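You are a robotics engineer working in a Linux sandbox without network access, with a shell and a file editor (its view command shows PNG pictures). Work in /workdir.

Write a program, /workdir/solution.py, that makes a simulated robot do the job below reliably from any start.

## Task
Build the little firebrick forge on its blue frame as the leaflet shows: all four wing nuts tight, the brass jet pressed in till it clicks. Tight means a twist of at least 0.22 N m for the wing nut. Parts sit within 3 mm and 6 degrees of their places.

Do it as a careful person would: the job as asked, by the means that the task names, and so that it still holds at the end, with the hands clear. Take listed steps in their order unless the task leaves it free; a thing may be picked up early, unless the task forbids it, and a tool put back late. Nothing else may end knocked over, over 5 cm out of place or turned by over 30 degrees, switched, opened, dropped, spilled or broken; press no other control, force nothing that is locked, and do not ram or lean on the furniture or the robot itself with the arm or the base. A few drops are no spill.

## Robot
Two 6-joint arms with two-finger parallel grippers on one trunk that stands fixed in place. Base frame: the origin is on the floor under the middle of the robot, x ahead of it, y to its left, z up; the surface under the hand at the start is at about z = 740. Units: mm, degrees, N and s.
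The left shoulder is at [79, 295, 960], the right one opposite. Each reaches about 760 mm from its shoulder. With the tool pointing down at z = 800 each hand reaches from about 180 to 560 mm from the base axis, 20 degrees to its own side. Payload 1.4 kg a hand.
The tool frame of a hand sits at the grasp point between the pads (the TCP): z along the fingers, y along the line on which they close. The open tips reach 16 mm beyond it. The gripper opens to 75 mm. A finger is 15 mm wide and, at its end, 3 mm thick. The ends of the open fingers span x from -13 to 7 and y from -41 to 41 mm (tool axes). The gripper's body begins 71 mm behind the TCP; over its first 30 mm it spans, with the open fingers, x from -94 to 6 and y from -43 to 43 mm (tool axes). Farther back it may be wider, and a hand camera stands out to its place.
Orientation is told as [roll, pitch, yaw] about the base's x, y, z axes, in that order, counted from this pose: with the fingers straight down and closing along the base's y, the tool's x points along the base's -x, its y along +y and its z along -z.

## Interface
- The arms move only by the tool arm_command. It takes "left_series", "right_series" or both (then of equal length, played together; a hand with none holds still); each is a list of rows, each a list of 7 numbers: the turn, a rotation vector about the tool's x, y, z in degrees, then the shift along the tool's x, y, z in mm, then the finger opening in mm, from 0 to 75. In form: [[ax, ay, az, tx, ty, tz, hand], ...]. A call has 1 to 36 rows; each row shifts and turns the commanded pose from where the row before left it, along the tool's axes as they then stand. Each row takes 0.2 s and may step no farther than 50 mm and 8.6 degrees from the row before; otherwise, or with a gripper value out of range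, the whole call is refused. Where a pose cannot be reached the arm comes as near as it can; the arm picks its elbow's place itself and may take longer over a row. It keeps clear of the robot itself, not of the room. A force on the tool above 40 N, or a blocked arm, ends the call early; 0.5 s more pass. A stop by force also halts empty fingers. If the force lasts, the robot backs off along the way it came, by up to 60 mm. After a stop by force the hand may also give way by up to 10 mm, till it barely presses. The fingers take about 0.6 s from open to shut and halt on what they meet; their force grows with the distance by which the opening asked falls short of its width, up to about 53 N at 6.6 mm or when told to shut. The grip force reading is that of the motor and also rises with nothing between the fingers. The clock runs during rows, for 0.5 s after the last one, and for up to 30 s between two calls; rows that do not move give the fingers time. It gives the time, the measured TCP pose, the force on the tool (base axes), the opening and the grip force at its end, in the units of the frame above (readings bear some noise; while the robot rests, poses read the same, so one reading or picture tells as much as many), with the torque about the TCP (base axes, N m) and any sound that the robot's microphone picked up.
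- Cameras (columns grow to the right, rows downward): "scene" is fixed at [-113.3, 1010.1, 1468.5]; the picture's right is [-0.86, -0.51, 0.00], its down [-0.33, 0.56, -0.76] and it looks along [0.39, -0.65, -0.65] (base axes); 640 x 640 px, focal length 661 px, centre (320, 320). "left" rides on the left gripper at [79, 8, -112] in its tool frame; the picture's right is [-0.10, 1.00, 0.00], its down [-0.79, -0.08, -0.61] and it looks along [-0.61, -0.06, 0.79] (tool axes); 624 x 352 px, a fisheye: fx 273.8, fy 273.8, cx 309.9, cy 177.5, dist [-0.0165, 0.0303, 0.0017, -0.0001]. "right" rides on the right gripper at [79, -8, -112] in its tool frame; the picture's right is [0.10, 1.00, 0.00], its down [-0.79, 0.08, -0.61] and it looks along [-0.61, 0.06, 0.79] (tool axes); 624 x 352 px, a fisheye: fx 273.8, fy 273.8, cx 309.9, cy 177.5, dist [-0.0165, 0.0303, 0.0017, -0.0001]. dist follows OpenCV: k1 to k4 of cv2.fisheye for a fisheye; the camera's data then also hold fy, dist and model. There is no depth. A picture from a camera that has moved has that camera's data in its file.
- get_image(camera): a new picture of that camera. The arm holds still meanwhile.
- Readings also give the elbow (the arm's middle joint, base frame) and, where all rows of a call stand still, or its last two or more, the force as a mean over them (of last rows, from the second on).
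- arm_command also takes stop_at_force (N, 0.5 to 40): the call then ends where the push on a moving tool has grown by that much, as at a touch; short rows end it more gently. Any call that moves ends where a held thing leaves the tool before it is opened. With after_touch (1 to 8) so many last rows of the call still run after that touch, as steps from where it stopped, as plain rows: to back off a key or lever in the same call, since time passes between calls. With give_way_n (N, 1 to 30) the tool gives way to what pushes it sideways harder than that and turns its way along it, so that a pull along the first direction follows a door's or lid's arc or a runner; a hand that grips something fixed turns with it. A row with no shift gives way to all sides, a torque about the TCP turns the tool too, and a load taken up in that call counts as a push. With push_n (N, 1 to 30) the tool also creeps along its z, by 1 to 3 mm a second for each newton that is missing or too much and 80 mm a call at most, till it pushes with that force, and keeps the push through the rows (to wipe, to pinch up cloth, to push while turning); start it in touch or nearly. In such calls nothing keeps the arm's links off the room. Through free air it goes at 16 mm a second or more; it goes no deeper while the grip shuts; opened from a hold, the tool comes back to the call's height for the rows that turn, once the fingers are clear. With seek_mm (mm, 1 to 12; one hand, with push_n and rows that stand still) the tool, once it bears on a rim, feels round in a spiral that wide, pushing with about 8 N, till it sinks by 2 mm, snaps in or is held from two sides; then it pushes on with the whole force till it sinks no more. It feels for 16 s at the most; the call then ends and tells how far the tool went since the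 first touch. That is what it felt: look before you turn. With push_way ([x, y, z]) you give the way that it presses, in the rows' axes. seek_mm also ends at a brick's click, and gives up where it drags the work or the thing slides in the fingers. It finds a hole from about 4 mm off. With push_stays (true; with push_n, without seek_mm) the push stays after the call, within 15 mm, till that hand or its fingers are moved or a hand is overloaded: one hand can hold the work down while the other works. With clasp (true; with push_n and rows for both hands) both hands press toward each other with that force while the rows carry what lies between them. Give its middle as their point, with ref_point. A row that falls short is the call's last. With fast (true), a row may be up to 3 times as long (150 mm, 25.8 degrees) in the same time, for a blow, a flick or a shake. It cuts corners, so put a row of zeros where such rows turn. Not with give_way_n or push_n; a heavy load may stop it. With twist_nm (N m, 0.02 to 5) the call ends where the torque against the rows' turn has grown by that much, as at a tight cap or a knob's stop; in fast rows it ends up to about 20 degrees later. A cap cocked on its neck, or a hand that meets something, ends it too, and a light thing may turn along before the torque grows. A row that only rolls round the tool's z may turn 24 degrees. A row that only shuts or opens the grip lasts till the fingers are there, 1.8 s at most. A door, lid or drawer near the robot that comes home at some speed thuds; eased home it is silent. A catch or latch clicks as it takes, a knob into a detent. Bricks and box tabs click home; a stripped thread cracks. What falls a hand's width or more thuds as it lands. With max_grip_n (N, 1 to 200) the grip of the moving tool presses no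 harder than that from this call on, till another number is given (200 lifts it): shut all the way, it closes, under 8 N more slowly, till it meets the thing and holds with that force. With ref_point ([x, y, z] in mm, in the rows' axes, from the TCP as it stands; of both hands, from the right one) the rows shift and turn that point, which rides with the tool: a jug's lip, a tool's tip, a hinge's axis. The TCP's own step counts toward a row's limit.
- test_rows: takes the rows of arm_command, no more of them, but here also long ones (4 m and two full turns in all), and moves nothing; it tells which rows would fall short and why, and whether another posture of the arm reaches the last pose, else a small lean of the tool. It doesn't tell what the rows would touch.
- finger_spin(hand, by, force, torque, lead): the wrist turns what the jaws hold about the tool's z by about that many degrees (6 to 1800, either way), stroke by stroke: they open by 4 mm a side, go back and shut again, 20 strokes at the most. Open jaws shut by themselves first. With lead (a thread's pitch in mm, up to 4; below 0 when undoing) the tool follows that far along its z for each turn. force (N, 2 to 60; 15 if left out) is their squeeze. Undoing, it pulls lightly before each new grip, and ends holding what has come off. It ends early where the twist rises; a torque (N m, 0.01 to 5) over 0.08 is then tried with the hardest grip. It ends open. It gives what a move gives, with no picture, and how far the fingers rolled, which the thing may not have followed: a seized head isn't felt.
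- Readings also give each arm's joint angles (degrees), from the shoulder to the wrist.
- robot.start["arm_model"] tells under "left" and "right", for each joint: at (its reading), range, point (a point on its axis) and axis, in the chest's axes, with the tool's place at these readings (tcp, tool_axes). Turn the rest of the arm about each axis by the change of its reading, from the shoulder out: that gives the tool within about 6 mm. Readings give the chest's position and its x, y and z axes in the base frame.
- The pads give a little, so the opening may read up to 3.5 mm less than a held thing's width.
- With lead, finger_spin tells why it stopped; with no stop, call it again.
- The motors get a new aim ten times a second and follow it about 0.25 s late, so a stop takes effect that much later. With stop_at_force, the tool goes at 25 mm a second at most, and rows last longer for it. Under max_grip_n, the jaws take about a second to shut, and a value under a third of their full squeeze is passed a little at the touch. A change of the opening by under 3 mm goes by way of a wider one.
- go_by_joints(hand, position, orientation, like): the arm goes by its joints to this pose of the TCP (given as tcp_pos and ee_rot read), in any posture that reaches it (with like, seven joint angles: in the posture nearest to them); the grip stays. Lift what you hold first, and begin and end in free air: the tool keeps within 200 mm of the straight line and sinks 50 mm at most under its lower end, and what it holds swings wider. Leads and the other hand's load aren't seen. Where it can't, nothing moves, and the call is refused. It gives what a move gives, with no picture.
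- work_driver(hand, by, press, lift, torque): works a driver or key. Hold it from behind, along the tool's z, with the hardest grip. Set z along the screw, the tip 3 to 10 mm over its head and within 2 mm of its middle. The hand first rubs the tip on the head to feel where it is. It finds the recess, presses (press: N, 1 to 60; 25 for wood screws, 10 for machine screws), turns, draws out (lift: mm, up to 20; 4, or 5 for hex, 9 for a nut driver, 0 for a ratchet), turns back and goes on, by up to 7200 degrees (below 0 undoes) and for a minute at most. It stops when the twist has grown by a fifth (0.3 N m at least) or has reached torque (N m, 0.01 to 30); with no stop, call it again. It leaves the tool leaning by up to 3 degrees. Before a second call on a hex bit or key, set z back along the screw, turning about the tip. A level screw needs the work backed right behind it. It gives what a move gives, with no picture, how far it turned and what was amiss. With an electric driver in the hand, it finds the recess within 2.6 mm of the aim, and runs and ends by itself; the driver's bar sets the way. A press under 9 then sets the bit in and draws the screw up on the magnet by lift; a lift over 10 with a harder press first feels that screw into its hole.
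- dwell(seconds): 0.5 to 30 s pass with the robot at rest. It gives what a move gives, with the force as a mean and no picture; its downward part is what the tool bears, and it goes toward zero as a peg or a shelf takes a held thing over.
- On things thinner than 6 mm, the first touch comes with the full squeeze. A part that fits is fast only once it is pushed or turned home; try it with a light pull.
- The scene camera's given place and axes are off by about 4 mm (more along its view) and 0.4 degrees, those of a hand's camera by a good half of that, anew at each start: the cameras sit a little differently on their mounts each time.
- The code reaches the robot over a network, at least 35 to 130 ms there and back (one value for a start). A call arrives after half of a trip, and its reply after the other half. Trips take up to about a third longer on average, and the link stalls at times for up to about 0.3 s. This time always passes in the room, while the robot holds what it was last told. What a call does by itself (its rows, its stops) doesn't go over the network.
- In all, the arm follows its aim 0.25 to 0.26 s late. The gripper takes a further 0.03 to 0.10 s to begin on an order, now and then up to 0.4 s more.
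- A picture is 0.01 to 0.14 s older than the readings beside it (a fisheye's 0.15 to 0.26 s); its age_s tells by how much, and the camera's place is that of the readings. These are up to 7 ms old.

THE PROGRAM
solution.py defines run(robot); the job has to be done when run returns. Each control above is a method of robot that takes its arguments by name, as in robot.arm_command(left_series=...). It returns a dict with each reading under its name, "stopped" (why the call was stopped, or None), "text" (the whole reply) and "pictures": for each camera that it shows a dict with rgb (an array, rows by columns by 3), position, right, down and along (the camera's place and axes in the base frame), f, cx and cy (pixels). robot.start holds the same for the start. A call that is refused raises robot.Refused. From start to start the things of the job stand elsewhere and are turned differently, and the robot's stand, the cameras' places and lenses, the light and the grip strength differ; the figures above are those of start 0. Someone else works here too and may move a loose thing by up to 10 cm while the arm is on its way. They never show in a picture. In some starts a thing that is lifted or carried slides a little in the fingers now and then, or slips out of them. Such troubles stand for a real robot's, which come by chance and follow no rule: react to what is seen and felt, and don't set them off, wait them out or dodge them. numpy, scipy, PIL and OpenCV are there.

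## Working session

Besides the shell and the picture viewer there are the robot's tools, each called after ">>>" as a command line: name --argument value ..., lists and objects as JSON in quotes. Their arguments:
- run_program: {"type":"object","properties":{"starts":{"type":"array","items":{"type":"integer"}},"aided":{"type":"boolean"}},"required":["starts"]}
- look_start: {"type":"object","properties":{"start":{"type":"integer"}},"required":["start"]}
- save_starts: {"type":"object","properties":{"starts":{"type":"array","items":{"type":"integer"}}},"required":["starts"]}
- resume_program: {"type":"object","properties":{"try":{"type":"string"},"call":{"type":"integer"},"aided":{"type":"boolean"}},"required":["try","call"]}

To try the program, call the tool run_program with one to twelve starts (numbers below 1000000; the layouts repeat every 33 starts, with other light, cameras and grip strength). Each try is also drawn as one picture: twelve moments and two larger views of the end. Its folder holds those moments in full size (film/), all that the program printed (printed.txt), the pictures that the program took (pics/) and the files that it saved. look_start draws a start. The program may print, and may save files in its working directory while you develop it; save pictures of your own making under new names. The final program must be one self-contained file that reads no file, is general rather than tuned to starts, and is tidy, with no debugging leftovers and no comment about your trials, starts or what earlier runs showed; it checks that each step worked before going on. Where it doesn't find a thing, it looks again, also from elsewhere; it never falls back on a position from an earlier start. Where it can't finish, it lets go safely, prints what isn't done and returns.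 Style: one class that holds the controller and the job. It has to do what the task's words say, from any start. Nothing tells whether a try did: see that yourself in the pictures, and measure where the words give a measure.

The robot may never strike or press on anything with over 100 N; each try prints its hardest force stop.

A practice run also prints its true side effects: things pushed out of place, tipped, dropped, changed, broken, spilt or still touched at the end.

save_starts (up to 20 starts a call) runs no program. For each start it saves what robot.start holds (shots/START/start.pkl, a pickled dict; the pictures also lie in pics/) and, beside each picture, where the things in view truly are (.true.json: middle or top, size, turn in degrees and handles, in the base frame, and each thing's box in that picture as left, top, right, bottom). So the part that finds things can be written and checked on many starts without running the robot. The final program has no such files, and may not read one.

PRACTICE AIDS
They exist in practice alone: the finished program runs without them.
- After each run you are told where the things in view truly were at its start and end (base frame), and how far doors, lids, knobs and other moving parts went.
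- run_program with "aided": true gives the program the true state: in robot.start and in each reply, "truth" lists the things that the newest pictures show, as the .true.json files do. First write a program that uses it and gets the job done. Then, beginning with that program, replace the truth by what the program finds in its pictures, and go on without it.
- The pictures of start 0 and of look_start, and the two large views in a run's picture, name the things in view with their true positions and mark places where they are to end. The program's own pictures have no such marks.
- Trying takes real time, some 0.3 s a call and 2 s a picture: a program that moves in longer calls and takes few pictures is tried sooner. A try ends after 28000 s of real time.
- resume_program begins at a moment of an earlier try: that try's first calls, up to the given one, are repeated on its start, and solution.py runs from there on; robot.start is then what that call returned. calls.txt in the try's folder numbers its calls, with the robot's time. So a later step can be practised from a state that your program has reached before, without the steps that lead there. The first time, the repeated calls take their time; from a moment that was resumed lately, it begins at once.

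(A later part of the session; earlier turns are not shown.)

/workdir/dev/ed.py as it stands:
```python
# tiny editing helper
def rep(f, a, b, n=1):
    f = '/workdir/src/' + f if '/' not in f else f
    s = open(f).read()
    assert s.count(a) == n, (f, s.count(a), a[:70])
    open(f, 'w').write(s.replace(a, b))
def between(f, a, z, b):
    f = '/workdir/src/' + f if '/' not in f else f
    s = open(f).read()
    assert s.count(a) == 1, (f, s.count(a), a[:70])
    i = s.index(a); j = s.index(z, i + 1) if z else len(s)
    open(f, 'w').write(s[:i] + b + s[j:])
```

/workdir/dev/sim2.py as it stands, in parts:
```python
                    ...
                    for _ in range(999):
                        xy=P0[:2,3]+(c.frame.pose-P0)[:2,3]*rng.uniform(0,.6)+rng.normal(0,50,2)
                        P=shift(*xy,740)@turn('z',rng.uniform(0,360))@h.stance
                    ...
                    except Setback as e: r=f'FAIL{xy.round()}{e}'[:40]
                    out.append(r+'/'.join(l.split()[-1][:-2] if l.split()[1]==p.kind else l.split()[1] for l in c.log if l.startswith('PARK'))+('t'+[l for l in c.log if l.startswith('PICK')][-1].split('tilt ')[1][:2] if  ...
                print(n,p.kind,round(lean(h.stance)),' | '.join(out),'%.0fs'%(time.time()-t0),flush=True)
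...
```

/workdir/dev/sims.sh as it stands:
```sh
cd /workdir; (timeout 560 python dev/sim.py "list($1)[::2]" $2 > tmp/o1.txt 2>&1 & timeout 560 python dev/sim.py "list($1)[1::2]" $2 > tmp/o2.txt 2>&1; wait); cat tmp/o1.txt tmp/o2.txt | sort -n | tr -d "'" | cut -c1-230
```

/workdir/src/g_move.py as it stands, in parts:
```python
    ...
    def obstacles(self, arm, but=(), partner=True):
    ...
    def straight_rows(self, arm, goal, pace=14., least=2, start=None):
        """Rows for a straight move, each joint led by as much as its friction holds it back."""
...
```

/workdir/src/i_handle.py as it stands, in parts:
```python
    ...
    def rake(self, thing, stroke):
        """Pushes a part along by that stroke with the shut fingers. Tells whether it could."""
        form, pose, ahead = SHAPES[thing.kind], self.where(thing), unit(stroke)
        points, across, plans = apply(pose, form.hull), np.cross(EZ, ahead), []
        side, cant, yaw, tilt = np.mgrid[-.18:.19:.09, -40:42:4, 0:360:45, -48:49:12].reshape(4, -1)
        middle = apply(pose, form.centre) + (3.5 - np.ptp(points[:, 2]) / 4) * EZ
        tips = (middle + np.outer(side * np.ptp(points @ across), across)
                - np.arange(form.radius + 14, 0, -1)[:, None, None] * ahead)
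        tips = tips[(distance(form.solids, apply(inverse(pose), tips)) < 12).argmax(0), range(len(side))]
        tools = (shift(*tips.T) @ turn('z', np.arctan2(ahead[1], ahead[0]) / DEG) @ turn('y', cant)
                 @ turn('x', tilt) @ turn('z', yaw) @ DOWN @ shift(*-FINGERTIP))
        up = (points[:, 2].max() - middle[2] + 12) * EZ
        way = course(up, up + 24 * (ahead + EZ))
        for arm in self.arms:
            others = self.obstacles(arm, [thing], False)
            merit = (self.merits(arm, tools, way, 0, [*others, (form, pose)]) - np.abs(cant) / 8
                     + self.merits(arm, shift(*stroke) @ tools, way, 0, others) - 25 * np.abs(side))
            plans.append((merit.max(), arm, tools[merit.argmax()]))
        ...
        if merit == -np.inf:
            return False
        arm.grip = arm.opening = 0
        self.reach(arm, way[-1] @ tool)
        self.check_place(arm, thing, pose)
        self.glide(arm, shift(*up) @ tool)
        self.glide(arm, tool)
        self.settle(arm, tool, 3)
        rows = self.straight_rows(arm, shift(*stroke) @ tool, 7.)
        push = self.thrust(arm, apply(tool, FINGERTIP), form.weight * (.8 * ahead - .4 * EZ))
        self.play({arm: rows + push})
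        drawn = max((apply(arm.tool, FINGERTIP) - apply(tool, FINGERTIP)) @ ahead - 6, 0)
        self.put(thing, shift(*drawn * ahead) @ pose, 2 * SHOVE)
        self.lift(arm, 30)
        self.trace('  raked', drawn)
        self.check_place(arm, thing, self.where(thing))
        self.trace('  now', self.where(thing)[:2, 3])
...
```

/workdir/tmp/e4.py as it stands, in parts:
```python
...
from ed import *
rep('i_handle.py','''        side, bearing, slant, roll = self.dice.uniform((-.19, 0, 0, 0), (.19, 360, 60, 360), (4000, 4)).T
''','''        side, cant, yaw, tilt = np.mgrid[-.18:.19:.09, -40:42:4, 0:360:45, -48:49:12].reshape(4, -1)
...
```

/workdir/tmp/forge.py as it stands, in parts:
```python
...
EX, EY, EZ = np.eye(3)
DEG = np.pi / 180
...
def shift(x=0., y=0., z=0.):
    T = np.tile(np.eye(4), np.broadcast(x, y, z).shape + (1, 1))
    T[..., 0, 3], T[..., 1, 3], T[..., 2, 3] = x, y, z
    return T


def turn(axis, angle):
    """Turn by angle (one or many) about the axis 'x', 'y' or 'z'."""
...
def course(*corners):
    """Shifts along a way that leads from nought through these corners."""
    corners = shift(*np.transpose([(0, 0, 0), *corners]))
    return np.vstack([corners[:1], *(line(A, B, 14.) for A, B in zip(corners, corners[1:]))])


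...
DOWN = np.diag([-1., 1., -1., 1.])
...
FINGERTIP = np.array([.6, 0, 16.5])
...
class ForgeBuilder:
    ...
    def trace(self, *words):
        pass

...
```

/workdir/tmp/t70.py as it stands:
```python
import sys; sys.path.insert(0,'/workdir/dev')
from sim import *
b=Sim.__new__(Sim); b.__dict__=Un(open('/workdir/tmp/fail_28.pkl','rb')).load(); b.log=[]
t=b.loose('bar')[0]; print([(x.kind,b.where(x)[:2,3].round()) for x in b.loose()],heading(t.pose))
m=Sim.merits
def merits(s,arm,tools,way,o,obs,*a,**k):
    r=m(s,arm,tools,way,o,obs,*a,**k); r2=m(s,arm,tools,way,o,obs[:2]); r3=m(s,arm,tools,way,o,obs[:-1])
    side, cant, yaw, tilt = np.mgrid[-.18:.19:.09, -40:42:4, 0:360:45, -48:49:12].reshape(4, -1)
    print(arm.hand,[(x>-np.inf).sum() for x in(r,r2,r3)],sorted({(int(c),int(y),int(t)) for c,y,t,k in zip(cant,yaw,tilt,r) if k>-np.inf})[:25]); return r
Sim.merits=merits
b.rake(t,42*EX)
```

```bash
cd /workdir && sed -i 's/^b=Sim.__new__.*/b=Sim(28)/; s/^t=b.loose.*//; s/^b.rake.*/b.prepare_site(); print([l[:40] for l in b.log if l[:4] in ("PARK","RAKE","SITE")])/' tmp/t70.py && python tmp/t70.py | sed 's/np.int64//g' | cut -c1-330
```

```text
left [(0), (0), (0)] []
right [(0), (0), (0)] []
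left [(12), (74), (74)] [(-40, 135, 36), (-40, 135, 48), (-40, 180, -48), (-40, 180, -36), (-40, 180, -24), (-40, 180, -12), (-36, 225, 12), (-36, 225, 24), (-36, 225, 36), (-36, 225, 48), (-36, 270, -48), (-36, 270, -36)]
left [(0), (140), (140)] []
right [(0), (64), (64)] []
left [(0), (0), (0)] []
right [(107), (107), (107)] [(-40, 90, 24), (-40, 90, 36), (-40, 135, 12), (-40, 135, 24), (-40, 135, 36), (-40, 135, 48), (-40, 180, -48), (-40, 180, 0), (-40, 180, 12), (-40, 180, 24), (-40, 180, 36), (-40, 180, 48), (-40, 225, -48), (-40, 225, -36), (-40, 225, -12), (-40, 225, 0), (-40, 225, 12), (-40, 225, 24), (-40, 225, 36
left [(0), (22), (22)] []
right [(103), (138), (138)] [(-40, 0, 0), (-40, 0, 48), (-40, 45, -48), (-40, 45, -36), (-40, 45, -24), (-40, 45, -12), (-40, 45, 0), (-40, 45, 12), (-40, 45, 24), (-40, 45, 36), (-40, 45, 48), (-40, 90, -48), (-40, 90, -36), (-40, 90, -24), (-40, 90, -12), (-40, 90, 0), (-40, 90, 12), (-40, 90, 24), (-40, 90, 36), (-40, 90, 48)
left [(0), (0), (0)] []
right [(0), (0), (0)] []
left [(0), (0), (0)] []
right [(12), (12), (12)] [(-40, 0, -48), (-40, 0, -36), (-40, 0, -24), (-40, 0, -12), (-40, 0, 0), (-40, 0, 12), (-40, 0, 24), (-40, 0, 36), (-40, 0, 48), (-40, 45, -48), (-40, 45, -36), (-40, 45, -24)]
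left [(3), (8), (8)] [(-40, 0, -24), (-40, 0, -12), (-40, 45, 24)]
left [(0), (6), (6)] []
right [(0), (11), (11)] []
left [(2), (8), (8)] [(-40, 45, 36), (-40, 45, 48)]
left [(17), (140), (17)] [(-40, 90, 0), (-40, 90, 12), (-40, 135, -12), (-40, 135, 0), (-40, 180, -12), (-40, 225, -12), (-40, 270, -12), (-40, 315, -24), (-36, 180, -24), (-36, 180, -12), (-36, 225, -36), (-36, 225, -24), (-36, 270, -36), (-36, 315, -36), (-32, 0, -36), (-32, 45, -48), (-32, 45, -36)]
right [(6), (64), (6)] [(-40, 225, -12), (-40, 315, -24), (-40, 315, -12), (-36, 315, -36), (-32, 45, -48), (-32, 45, -36)]
left [(10), (10), (10)] [(-40, 0, -48), (-40, 0, -36), (-40, 0, -24), (-40, 0, -12), (-40, 0, 0), (-40, 0, 48), (-40, 45, -48), (-40, 45, -36), (-40, 45, -24), (-40, 45, -12)]
left [(20), (20), (20)] [(-40, 0, -48), (-40, 0, -36), (-40, 0, -24), (-40, 0, -12), (-40, 0, 0), (-40, 0, 12), (-40, 0, 24), (-40, 0, 36), (-40, 0, 48), (-40, 45, -48), (-40, 45, -36), (-40, 45, -24), (-40, 45, 12), (-40, 45, 24), (-40, 45, 36), (-40, 90, -24), (-40, 90, -12), (-40, 135, -48), (-40, 135, -36), (-40, 135, -12)]
left [(1), (1), (1)] [(-40, 0, -48)]
left [(1), (1), (1)] [(-40, 0, -48)]
left [(0), (6), (0)] []
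right [(0), (11), (0)] []
left [(2), (92), (2)] [(-28, 0, -48), (-28, 45, -12)]
right [(30), (262), (30)] [(-40, 45, -48), (-40, 90, -12), (-40, 90, 0), (-40, 135, 12), (-40, 135, 24), (-40, 135, 36), (-40, 180, 48), (-40, 225, -48), (-40, 225, -36), (-40, 270, -24), (-40, 270, -12), (-40, 270, 0), (-40, 315, 12), (-40, 315, 24), (-36, 0, 48), (-36, 45, -48), (-36, 45, -36), (-32, 45, 24), (-32, 135, -48), 
right [(0), (5), (0)] []
right [(0), (5), (0)] []
right [(2), (5), (2)] [(-40, 0, 36), (-40, 0, 48)]
right [(0), (8), (3)] []
right [(2), (5), (2)] [(-40, 0, -48), (-40, 0, -36)]
right [(4), (8), (4)] [(-40, 0, -48), (-40, 0, -36), (-40, 0, -24), (-40, 0, -12)]
right [(1), (1), (1)] [(-40, 0, -48)]
right [(1), (1), (1)] [(-40, 0, -48)]
left [(0), (0), (0)] []
right [(0), (0), (0)] []
left [(1), (97), (1)] [(32, 270, -12)]
left [(73), (845), (73)] [(-4, 0, 0), (0, 0, -12), (0, 0, 0), (0, 315, 0), (4, 0, -12), (4, 0, 0), (4, 45, -12), (4, 45, 0), (4, 270, -36), (4, 270, -24), (4, 270, -12), (4, 270, 0), (4, 315, 0), (8, 45, -12), (8, 45, 0), (8, 270, -36), (8, 270, -24), (8, 270, -12), (8, 270, 0), (8, 270, 12), (12, 0, 0), (12, 270, -36), (12, 270
right [(0), (86), (0)] []
right [(81), (863), (81)] [(-4, 0, 0), (0, 0, 0), (0, 0, 12), (0, 315, 0), (0, 315, 12), (4, 0, 0), (4, 0, 12), (4, 90, -12), (4, 90, 0), (4, 90, 12), (4, 90, 24), (4, 90, 36), (4, 90, 48), (4, 315, 0), (4, 315, 12), (8, 0, 0), (8, 0, 12), (8, 45, 12), (8, 90, -12), (8, 90, 0), (8, 90, 12), (8, 90, 24), (8, 90, 36), (8, 90, 48),
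left [(0), (0), (0)] []
right [(0), (0), (0)] []
left [(0), (0), (0)] []
right [(0), (0), (0)] []
left [(0), (0), (0)] []
right [(0), (0), (0)] []
left [(1), (97), (1)] [(32, 270, -12)]
left [(73), (845), (73)] [(-4, 0, 0), (0, 0, -12), (0, 0, 0), (0, 315, 0), (4, 0, -12), (4, 0, 0), (4, 45, -12), (4, 45, 0), (4, 270, -36), (4, 270, -24), (4, 270, -12), (4, 270, 0), (4, 315, 0), (8, 45, -12), (8, 45, 0), (8, 270, -36), (8, 270, -24), (8, 270, -12), (8, 270, 0), (8, 270, 12), (12, 0, 0), (12, 270, -36), (12, 270
right [(0), (86), (0)] []
right [(81), (863), (81)] [(-4, 0, 0), (0, 0, 0), (0, 0, 12), (0, 315, 0), (0, 315, 12), (4, 0, 0), (4, 0, 12), (4, 90, -12), (4, 90, 0), (4, 90, 12), (4, 90, 24), (4, 90, 36), (4, 90, 48), (4, 315, 0), (4, 315, 12), (8, 0, 0), (8, 0, 12), (8, 45, 12), (8, 90, -12), (8, 90, 0), (8, 90, 12), (8, 90, 24), (8, 90, 36), (8, 90, 48),
left [(0), (0), (0)] []
right [(0), (0), (0)] []
left [(0), (0), (0)] []
right [(0), (0), (0)] []
left [(0), (0), (0)] []
left [(0), (0), (0)] []
right [(0), (0), (0)] []
right [(0), (0), (0)] []
left [(37), (41), (41)] [(-40, 0, 24), (-40, 0, 36), (-40, 0, 48), (-40, 90, -48), (-40, 90, -36), (-40, 90, -24), (-40, 90, -12), (-40, 90, 0), (-40, 90, 12), (-40, 135, -12), (-40, 135, 0), (-40, 135, 12), (-40, 135, 24), (-40, 135, 36), (-40, 135, 48), (-40, 180, 24), (-40, 180, 36), (-40, 180, 48), (-40, 225, -48), (-40, 225
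left [(32), (35), (35)] [(-40, 0, 36), (-40, 0, 48), (-40, 90, -48), (-40, 90, -36), (-40, 90, -24), (-40, 90, -12), (-40, 90, 0), (-40, 90, 12), (-40, 135, -12), (-40, 135, 0), (-40, 135, 12), (-40, 135, 24), (-40, 135, 36), (-40, 135, 48), (-40, 180, 24), (-40, 180, 36), (-40, 180, 48), (-40, 225, -48), (-40, 225, -36), (-40, 
left [(90), (90), (90)] [(-40, 0, 0), (-40, 0, 12), (-40, 0, 24), (-40, 0, 36), (-40, 0, 48), (-40, 45, -48), (-40, 45, -36), (-40, 45, -24), (-40, 45, 36), (-40, 45, 48), (-40, 90, -48), (-40, 90, -36), (-40, 90, -24), (-40, 90, -12), (-40, 90, 0), (-40, 90, 12), (-40, 135, -36), (-40, 135, -24), (-40, 135, -12), (-40, 135, 0),
left [(83), (83), (83)] [(-40, 0, 0), (-40, 0, 12), (-40, 0, 24), (-40, 0, 36), (-40, 0, 48), (-40, 45, -48), (-40, 45, -36), (-40, 45, -24), (-40, 45, 36), (-40, 45, 48), (-40, 90, -48), (-40, 90, -36), (-40, 90, -24), (-40, 90, -12), (-40, 90, 0), (-40, 90, 12), (-40, 135, -36), (-40, 135, -24), (-40, 135, -12), (-40, 135, 0),
left [(60), (63), (63)] [(-40, 0, 0), (-40, 0, 12), (-40, 0, 24), (-40, 0, 36), (-40, 0, 48), (-40, 45, 36), (-40, 45, 48), (-40, 90, -48), (-40, 90, -36), (-40, 90, -24), (-40, 90, -12), (-40, 90, 0), (-40, 90, 12), (-40, 135, -36), (-40, 135, -24), (-40, 135, -12), (-40, 135, 0), (-40, 135, 12), (-40, 135, 24), (-40, 135, 36),
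left [(56), (59), (59)] [(-40, 0, 12), (-40, 0, 24), (-40, 0, 36), (-40, 0, 48), (-40, 45, 48), (-40, 90, -48), (-40, 90, -36), (-40, 90, -24), (-40, 90, -12), (-40, 90, 0), (-40, 90, 12), (-40, 135, -24), (-40, 135, -12), (-40, 135, 0), (-40, 135, 12), (-40, 135, 24), (-40, 135, 36), (-40, 135, 48), (-40, 180, 12), (-40, 180, 2
left [(102), (102), (102)] [(-40, 0, -24), (-40, 0, -12), (-40, 0, 0), (-40, 0, 12), (-40, 0, 24), (-40, 0, 36), (-40, 0, 48), (-40, 45, -48), (-40, 45, -36), (-40, 45, -24), (-40, 45, 12), (-40, 45, 24), (-40, 45, 36), (-40, 45, 48), (-40, 90, -48), (-40, 90, -36), (-40, 90, -24), (-40, 90, -12), (-40, 90, 0), (-40, 90, 12), (-
left [(106), (106), (106)] [(-40, 0, -24), (-40, 0, -12), (-40, 0, 0), (-40, 0, 12), (-40, 0, 24), (-40, 0, 36), (-40, 0, 48), (-40, 45, -48), (-40, 45, -36), (-40, 45, -24), (-40, 45, 24), (-40, 45, 36), (-40, 45, 48), (-40, 90, -48), (-40, 90, -36), (-40, 90, -24), (-40, 90, -12), (-40, 90, 0), (-40, 90, 12), (-40, 135, -48), 
right [(95), (95), (95)] [(-40, 0, -48), (-40, 0, -36), (-40, 0, -24), (-40, 45, -12), (-40, 45, 0), (-40, 45, 12), (-40, 45, 24), (-40, 45, 36), (-40, 90, 48), (-40, 135, -48), (-40, 135, -36), (-40, 135, -24), (-40, 135, -12), (-40, 135, 0), (-40, 135, 12), (-40, 135, 24), (-40, 135, 36), (-40, 180, -12), (-40, 180, 0), (-40, 
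right [(84), (84), (84)] [(-40, 0, -48), (-40, 0, -36), (-40, 0, -24), (-40, 0, -12), (-40, 45, -12), (-40, 45, 0), (-40, 45, 12), (-40, 45, 24), (-40, 135, -36), (-40, 135, -24), (-40, 135, -12), (-40, 135, 0), (-40, 135, 12), (-40, 135, 24), (-40, 135, 36), (-40, 180, 0), (-40, 180, 12), (-40, 180, 24), (-40, 180, 36), (-40, 1
right [(43), (47), (47)] [(-40, 45, -12), (-40, 45, 0), (-40, 270, -48), (-40, 270, -36), (-40, 270, -24), (-40, 270, -12), (-40, 270, 0), (-40, 270, 12), (-40, 315, -12), (-40, 315, 0), (-40, 315, 12), (-40, 315, 24), (-40, 315, 36), (-40, 315, 48), (-36, 0, 12), (-36, 0, 24), (-36, 0, 36), (-36, 0, 48), (-36, 45, -48), (-36, 4
right [(34), (37), (37)] [(-40, 270, -36), (-40, 270, -24), (-40, 270, -12), (-40, 270, 0), (-40, 270, 12), (-40, 315, -12), (-40, 315, 0), (-40, 315, 12), (-40, 315, 24), (-40, 315, 36), (-40, 315, 48), (-36, 0, 24), (-36, 0, 36), (-36, 0, 48), (-36, 45, -48), (-36, 45, -36), (-36, 45, -24), (-36, 90, -48), (-36, 90, -36), (-36
right [(107), (107), (107)] [(-40, 0, -48), (-40, 45, -12), (-40, 45, 0), (-40, 45, 12), (-40, 45, 24), (-40, 45, 36), (-40, 45, 48), (-40, 90, 24), (-40, 90, 36), (-40, 90, 48), (-40, 135, -48), (-40, 135, -36), (-40, 135, -24), (-40, 135, -12), (-40, 135, 0), (-40, 135, 12), (-40, 180, -48), (-40, 180, -36), (-40, 180, -24), (
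right [(107), (107), (107)] [(-40, 0, -48), (-40, 0, -36), (-40, 45, -12), (-40, 45, 0), (-40, 45, 12), (-40, 45, 24), (-40, 45, 36), (-40, 45, 48), (-40, 90, 24), (-40, 90, 36), (-40, 90, 48), (-40, 135, -48), (-40, 135, -36), (-40, 135, -24), (-40, 135, -12), (-40, 135, 0), (-40, 135, 12), (-40, 135, 24), (-40, 180, -36), (-40
right [(68), (71), (71)] [(-40, 90, 24), (-40, 90, 36), (-40, 90, 48), (-40, 135, -48), (-40, 225, 36), (-40, 225, 48), (-40, 270, -48), (-40, 270, -36), (-40, 270, -24), (-40, 270, -12), (-40, 315, -36), (-40, 315, -24), (-40, 315, -12), (-40, 315, 0), (-40, 315, 12), (-40, 315, 24), (-36, 0, 0), (-36, 0, 12), (-36, 0, 24), (-3
right [(65), (68), (68)] [(-40, 45, -12), (-40, 45, 0), (-40, 90, 24), (-40, 90, 36), (-40, 90, 48), (-40, 225, 48), (-40, 270, -48), (-40, 270, -36), (-40, 270, -24), (-40, 270, -12), (-40, 270, 0), (-40, 315, -36), (-40, 315, -24), (-40, 315, -12), (-40, 315, 0), (-40, 315, 12), (-40, 315, 24), (-40, 315, 36), (-36, 0, 0), (-3
left [(12), (74), (74)] [(-40, 135, 36), (-40, 135, 48), (-40, 180, -48), (-40, 180, -36), (-40, 180, -24), (-40, 180, -12), (-36, 225, 12), (-36, 225, 24), (-36, 225, 36), (-36, 225, 48), (-36, 270, -48), (-36, 270, -36)]
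left [(0), (0), (0)] []
right [(107), (107), (107)] [(-40, 90, 24), (-40, 90, 36), (-40, 135, 12), (-40, 135, 24), (-40, 135, 36), (-40, 135, 48), (-40, 180, -48), (-40, 180, 0), (-40, 180, 12), (-40, 180, 24), (-40, 180, 36), (-40, 180, 48), (-40, 225, -48), (-40, 225, -36), (-40, 225, -12), (-40, 225, 0), (-40, 225, 12), (-40, 225, 24), (-40, 225, 36
left [(0), (22), (22)] []
right [(103), (138), (138)] [(-40, 0, 0), (-40, 0, 12), (-40, 0, 48), (-40, 45, -48), (-40, 45, -36), (-40, 45, -24), (-40, 45, -12), (-40, 45, 0), (-40, 45, 12), (-40, 45, 24), (-40, 45, 36), (-40, 45, 48), (-40, 90, -48), (-40, 90, -36), (-40, 90, -24), (-40, 90, -12), (-40, 90, 0), (-40, 90, 12), (-40, 90, 24), (-40, 90, 36),
left [(0), (0), (0)] []
right [(0), (0), (0)] []
left [(0), (0), (0)] []
right [(12), (12), (12)] [(-40, 0, -48), (-40, 0, -36), (-40, 0, -24), (-40, 0, -12), (-40, 0, 0), (-40, 0, 12), (-40, 0, 24), (-40, 0, 36), (-40, 0, 48), (-40, 45, -48), (-40, 45, -36), (-40, 45, -24)]
left [(3), (8), (8)] [(-40, 0, -24), (-40, 0, -12), (-40, 45, 24)]
left [(1), (8), (8)] [(-40, 45, 36)]
left [(0), (0), (0)] []
right [(0), (0), (0)] []
left [(8), (97), (12)] [(32, 270, -12), (36, 270, -24), (36, 270, -12), (40, 270, -24), (40, 270, -12)]
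left [(176), (845), (176)] [(-4, 0, 0), (0, 0, -12), (0, 0, 0), (0, 0, 12), (0, 45, 0), (0, 315, 0), (0, 315, 24), (4, 0, -12), (4, 0, 0), (4, 0, 12), (4, 45, -24), (4, 45, -12), (4, 45, 0), (4, 270, -36), (4, 270, -24), (4, 270, -12), (4, 270, 0), (4, 270, 12), (4, 270, 24), (4, 315, 0), (8, 0, -24), (8, 0, -12), (8, 0, 0), (8,
right [(1), (86), (5)] [(36, 90, 24)]
right [(191), (863), (191)] [(-4, 0, 0), (0, 0, -12), (0, 0, 0), (0, 0, 12), (0, 45, -12), (0, 45, 0), (0, 315, 0), (0, 315, 12), (0, 315, 24), (4, 0, 0), (4, 0, 12), (4, 45, -24), (4, 45, -12), (4, 45, 0), (4, 90, -12), (4, 90, 0), (4, 90, 12), (4, 90, 24), (4, 90, 36), (4, 90, 48), (4, 315, 0), (4, 315, 12), (4, 315, 24), (8, 
left [(0), (0), (0)] []
right [(0), (0), (0)] []
left [(0), (0), (0)] []
right [(0), (0), (0)] []
left [(0), (0), (0)] []
left [(0), (0), (0)] []
right [(0), (0), (0)] []
right [(0), (0), (0)] []
['SITE [400. -10.] -90.0 []', 'PARK flat [303. 530.] 23.6 0.0 -> 0.0', 'PARK nut [ 453. -320.] 2.1 0.0 -> 0.0', 'RAKE bar [201.54  -4.14] [42.46  0.    0', 'RAKE bar [201.54  -4.14] [42.46  0.    0', 'RAKE bar [201.54  -4.14] [42.46  0.    0']
```

```bash
cd /workdir && cat > tmp/e5.py <<'E'
import sys; sys.path.insert(0,'/workdir/dev')
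from ed import *
between('i_handle.py','''        tools = (shift(*tips.T) @ turn''','''        self.trace('RAKE\'''','''        starts, ends = (shift(*(tips + part * stroke).T) @ turn('z', np.arctan2(*ahead[1::-1]) / DEG)
                        @ turn('y', cant * (1 - .4 * part)) @ turn('x', tilt) @ turn('z', yaw)
                        @ DOWN @ shift(*-FINGERTIP) for part in (0, 1))
        up = (points[:, 2].max() - middle[2] + 12) * EZ
        way = course(up, up + 24 * (ahead + EZ))
        for arm in self.arms:
            others = self.obstacles(arm, [thing], False)
            merit = (self.merits(arm, starts, way, 0, [*others, (form, pose)]) - np.abs(cant) / 8
                     + self.merits(arm, ends, course(up), 0, others) - 25 * np.abs(side))
            plans.append((merit.max(), arm, starts[merit.argmax()], ends[merit.argmax()]))
        merit, arm, tool, end = max(plans, key=lambda plan: plan[0])
''')
rep('i_handle.py','self.straight_rows(arm, shift(*stroke) @ tool, 7.)','self.straight_rows(arm, end, 7.)')
E
python tmp/e5.py; for s in 0 1 2; do V=1 sh dev/sims.sh '[28,19]' $s | grep "RAKE\|parks" | cut -c1-130 | tail -5; done
```

```text
RAKE bar [201.54  -4.14] [42.46  0.    0.  ] left 3.8 tilt 34 [-51.72  41.33 109.56  38.81 -33.82 -39.48]
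RAKE bar [215.19  97.45] [28.81  0.    0.  ] left 14.4 tilt 4 [-45.63  27.38 129.56  28.9   -3.25  43.08]
19 [409.  38.] 90 19 ok parks [nut, bar, bar, bar, bar, bar] turn [25/14, 25/14, 25/14, 23/14, 21/22, 23/14] push [37, 19, 46, 1, 
28 [402. -11.] -90 19 ok parks [flat, nut, bar, bar, jet] turn [25/14, 25/14, 25/14, 25/14, 25/14, 25/14] push [28, 10, 1, 37, 19,
RAKE bar [201.54  -4.14] [42.46  0.    0.  ] left 3.7 tilt 34 [-51.92  40.02 112.31  38.67 -35.51 -37.33]
RAKE bar [215.19  97.45] [28.81  0.    0.  ] left 14.4 tilt 4 [-45.91  23.58 132.33  27.23  -3.74  45.45]
19 [409.  39.] 89 19 ok parks [nut, bar, bar, bar, bar, bar] turn [25/14, 25/14, 25/14, 25/14, 19/22, 25/14] push [28, 19, 55, 1, 
28 [402. -11.] -90 19 ok parks [flat, nut, bar, bar, jet] turn [25/14, 25/14, 25/14, 25/14, 25/14, 25/14] push [28, 10, 1, 37, 19,
RAKE bar [201.54  -4.14] [42.46  0.    0.  ] left 3.7 tilt 34 [-50.47  40.47 108.29  42.59 -34.37 -44.26]
RAKE bar [215.19  97.45] [28.81  0.    0.  ] left 14.3 tilt 4 [-52.04  22.42 135.63  16.86  -2.4   53.69]
19 [409.  39.] 90 19 ok parks [nut, bar, bar, bar, bar] turn [25/14, 25/14, 25/14, 25/14, 19/22, 25/14] push [28, 19, 10, 1, 28, 1
28 [402. -10.] -90 19 ok parks [flat, nut, bar, bar, jet] turn [25/14, 23/22, 25/14, 25/14, 25/14, 25/14] push [28, 10, 1, 37, 19,
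```

```bash
cd /workdir && sed -i "s/rng.uniform(0,.6)/rng.uniform(0,.8)/; s/'\/'.join(l.split()\[-1\]\[:-2\] if l.split()\[1\]==p.kind else l.split()\[1\] for l in c.log if l.startswith('PARK'))/'\/'.join('R' if l[0]=='R' else l.split()[-1][:-2] if l.split()[1]==p.kind else l.split()[1] for l in c.log if l.startswith('PARK') or l.startswith('RAKE') and 'inf' not in l)/" dev/sim2.py && (timeout 570 python dev/sim2.py '[3]' 6 > tmp/f1.txt 2>&1 & timeout 570 python dev/sim2.py '[7]' 6 > tmp/f2.txt 2>&1; wait); cat tmp/f1.txt tmp/f2.txt | cut -c1-200
```

```text
3 flat 90 40 | 40 | 40 | 40 | 40 | 22 12s
3 long 90 R/26 | 21 | 26 | 26 | 21 | 21 17s
3 short 90 21 | bell/R/21 | 21 | 21 | 21 | bell/21 55s
3 short 90 25 | 0 | 0 | 0 | 25 | 25 9s
3 bored 90 22 | 22 | 22 | 22 | 22 | 22 6s
3 nut 90 90/15 | 15 | 15 | bell/jet/15 | 15 | bell/R/15 22s
3 nut 123 65/15 | bell/43 | jet/65/90/30 | 65/15 | bell/65/15 | bell/65/30 20s
3 nozzle 73 0 | R/73/0 | FAIL[507.  -0.]no way to bring a nozzle  | R/12 | 73/0 | 0 61s
3 nozzle 108 FAIL[523.   7.]no way to bring a nozzle  | 108/12 | 60/0 | 12 | R/60/73/0 | 12 70s
3 nozzle 180 180/95/12 | R/180/95/60/0 | 180/108/60/0 | R/108/12 | R/180/95/60/0 | 95/60/12 49s
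3 pipe 90 0 | bell/jet/90/0 | 0 | bell/jet/90/0 | 90/0 | 90/0 21s
3 bell 74 74/0 | 0 | 74/10 | R/10 | 0 | 74/0 40s
3 bell 180 95/10 | 115/0 | 115/0 | R/115/10 | R/95/10 | 95/0 63s
3 jet 90 t30 | t22 | t30 | t22 | 90t14 | t22 7s
7 flat 90 22 | 22 | 22 | 22 | 22 | 22 7s
7 long 90 21 | R/26 | 21 | 21 | R/26 | 0/R/21 28s
7 short 90 21 | 21 | 21 | 21 | 21 | 21 9s
7 short 90 25 | 0 | 0 | 0 | 0 | 0 8s
7 bored 90 22 | 22 | 22 | 22 | 22 | 22 7s
7 nut 90 R/90/15 | 30 | 15/0 | 90/15 | 90/15 | 90/15 44s
7 nut 123 123/43 | 123/43 | jet/65/15 | 65/15 | R/R/123/43 | R/43 69s
7 nozzle 73 FAIL[591.   8.]no way to bring a nozzle  | R/12 | R/12 | FAIL[586. 109.]no way to bring a nozzle  | FAIL[562. -56.]no way to bring a nozzle  | FAIL[581.  61.]no way to bring a nozzle  99s
7 nozzle 108 R/12 | FAIL[574. -16.]no way to bring a nozzle  | FAIL[566. -22.]no way to bring a nozzle  | FAIL[575. -52.]no way to bring a nozzle  | FAIL[582.  -7.]no way to bring a nozzle  | FAIL[592
7 nozzle 180 FAIL[629.   3.]no way to bring a nozzle  | FAIL[565.  71.]no way to bring a nozzle  | FAIL[653.   4.]no way to bring a nozzle  | FAIL[567.   3.]no way to bring a nozzle  | FAIL[631.  34.]
7 pipe 90 R/90/0 | 0 | bell/90/0 | 0 | 0 | 90/0 25s
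7 bell 74 74/0 | R/0 | 0 | 0 | 74/0 | 10 28s
```

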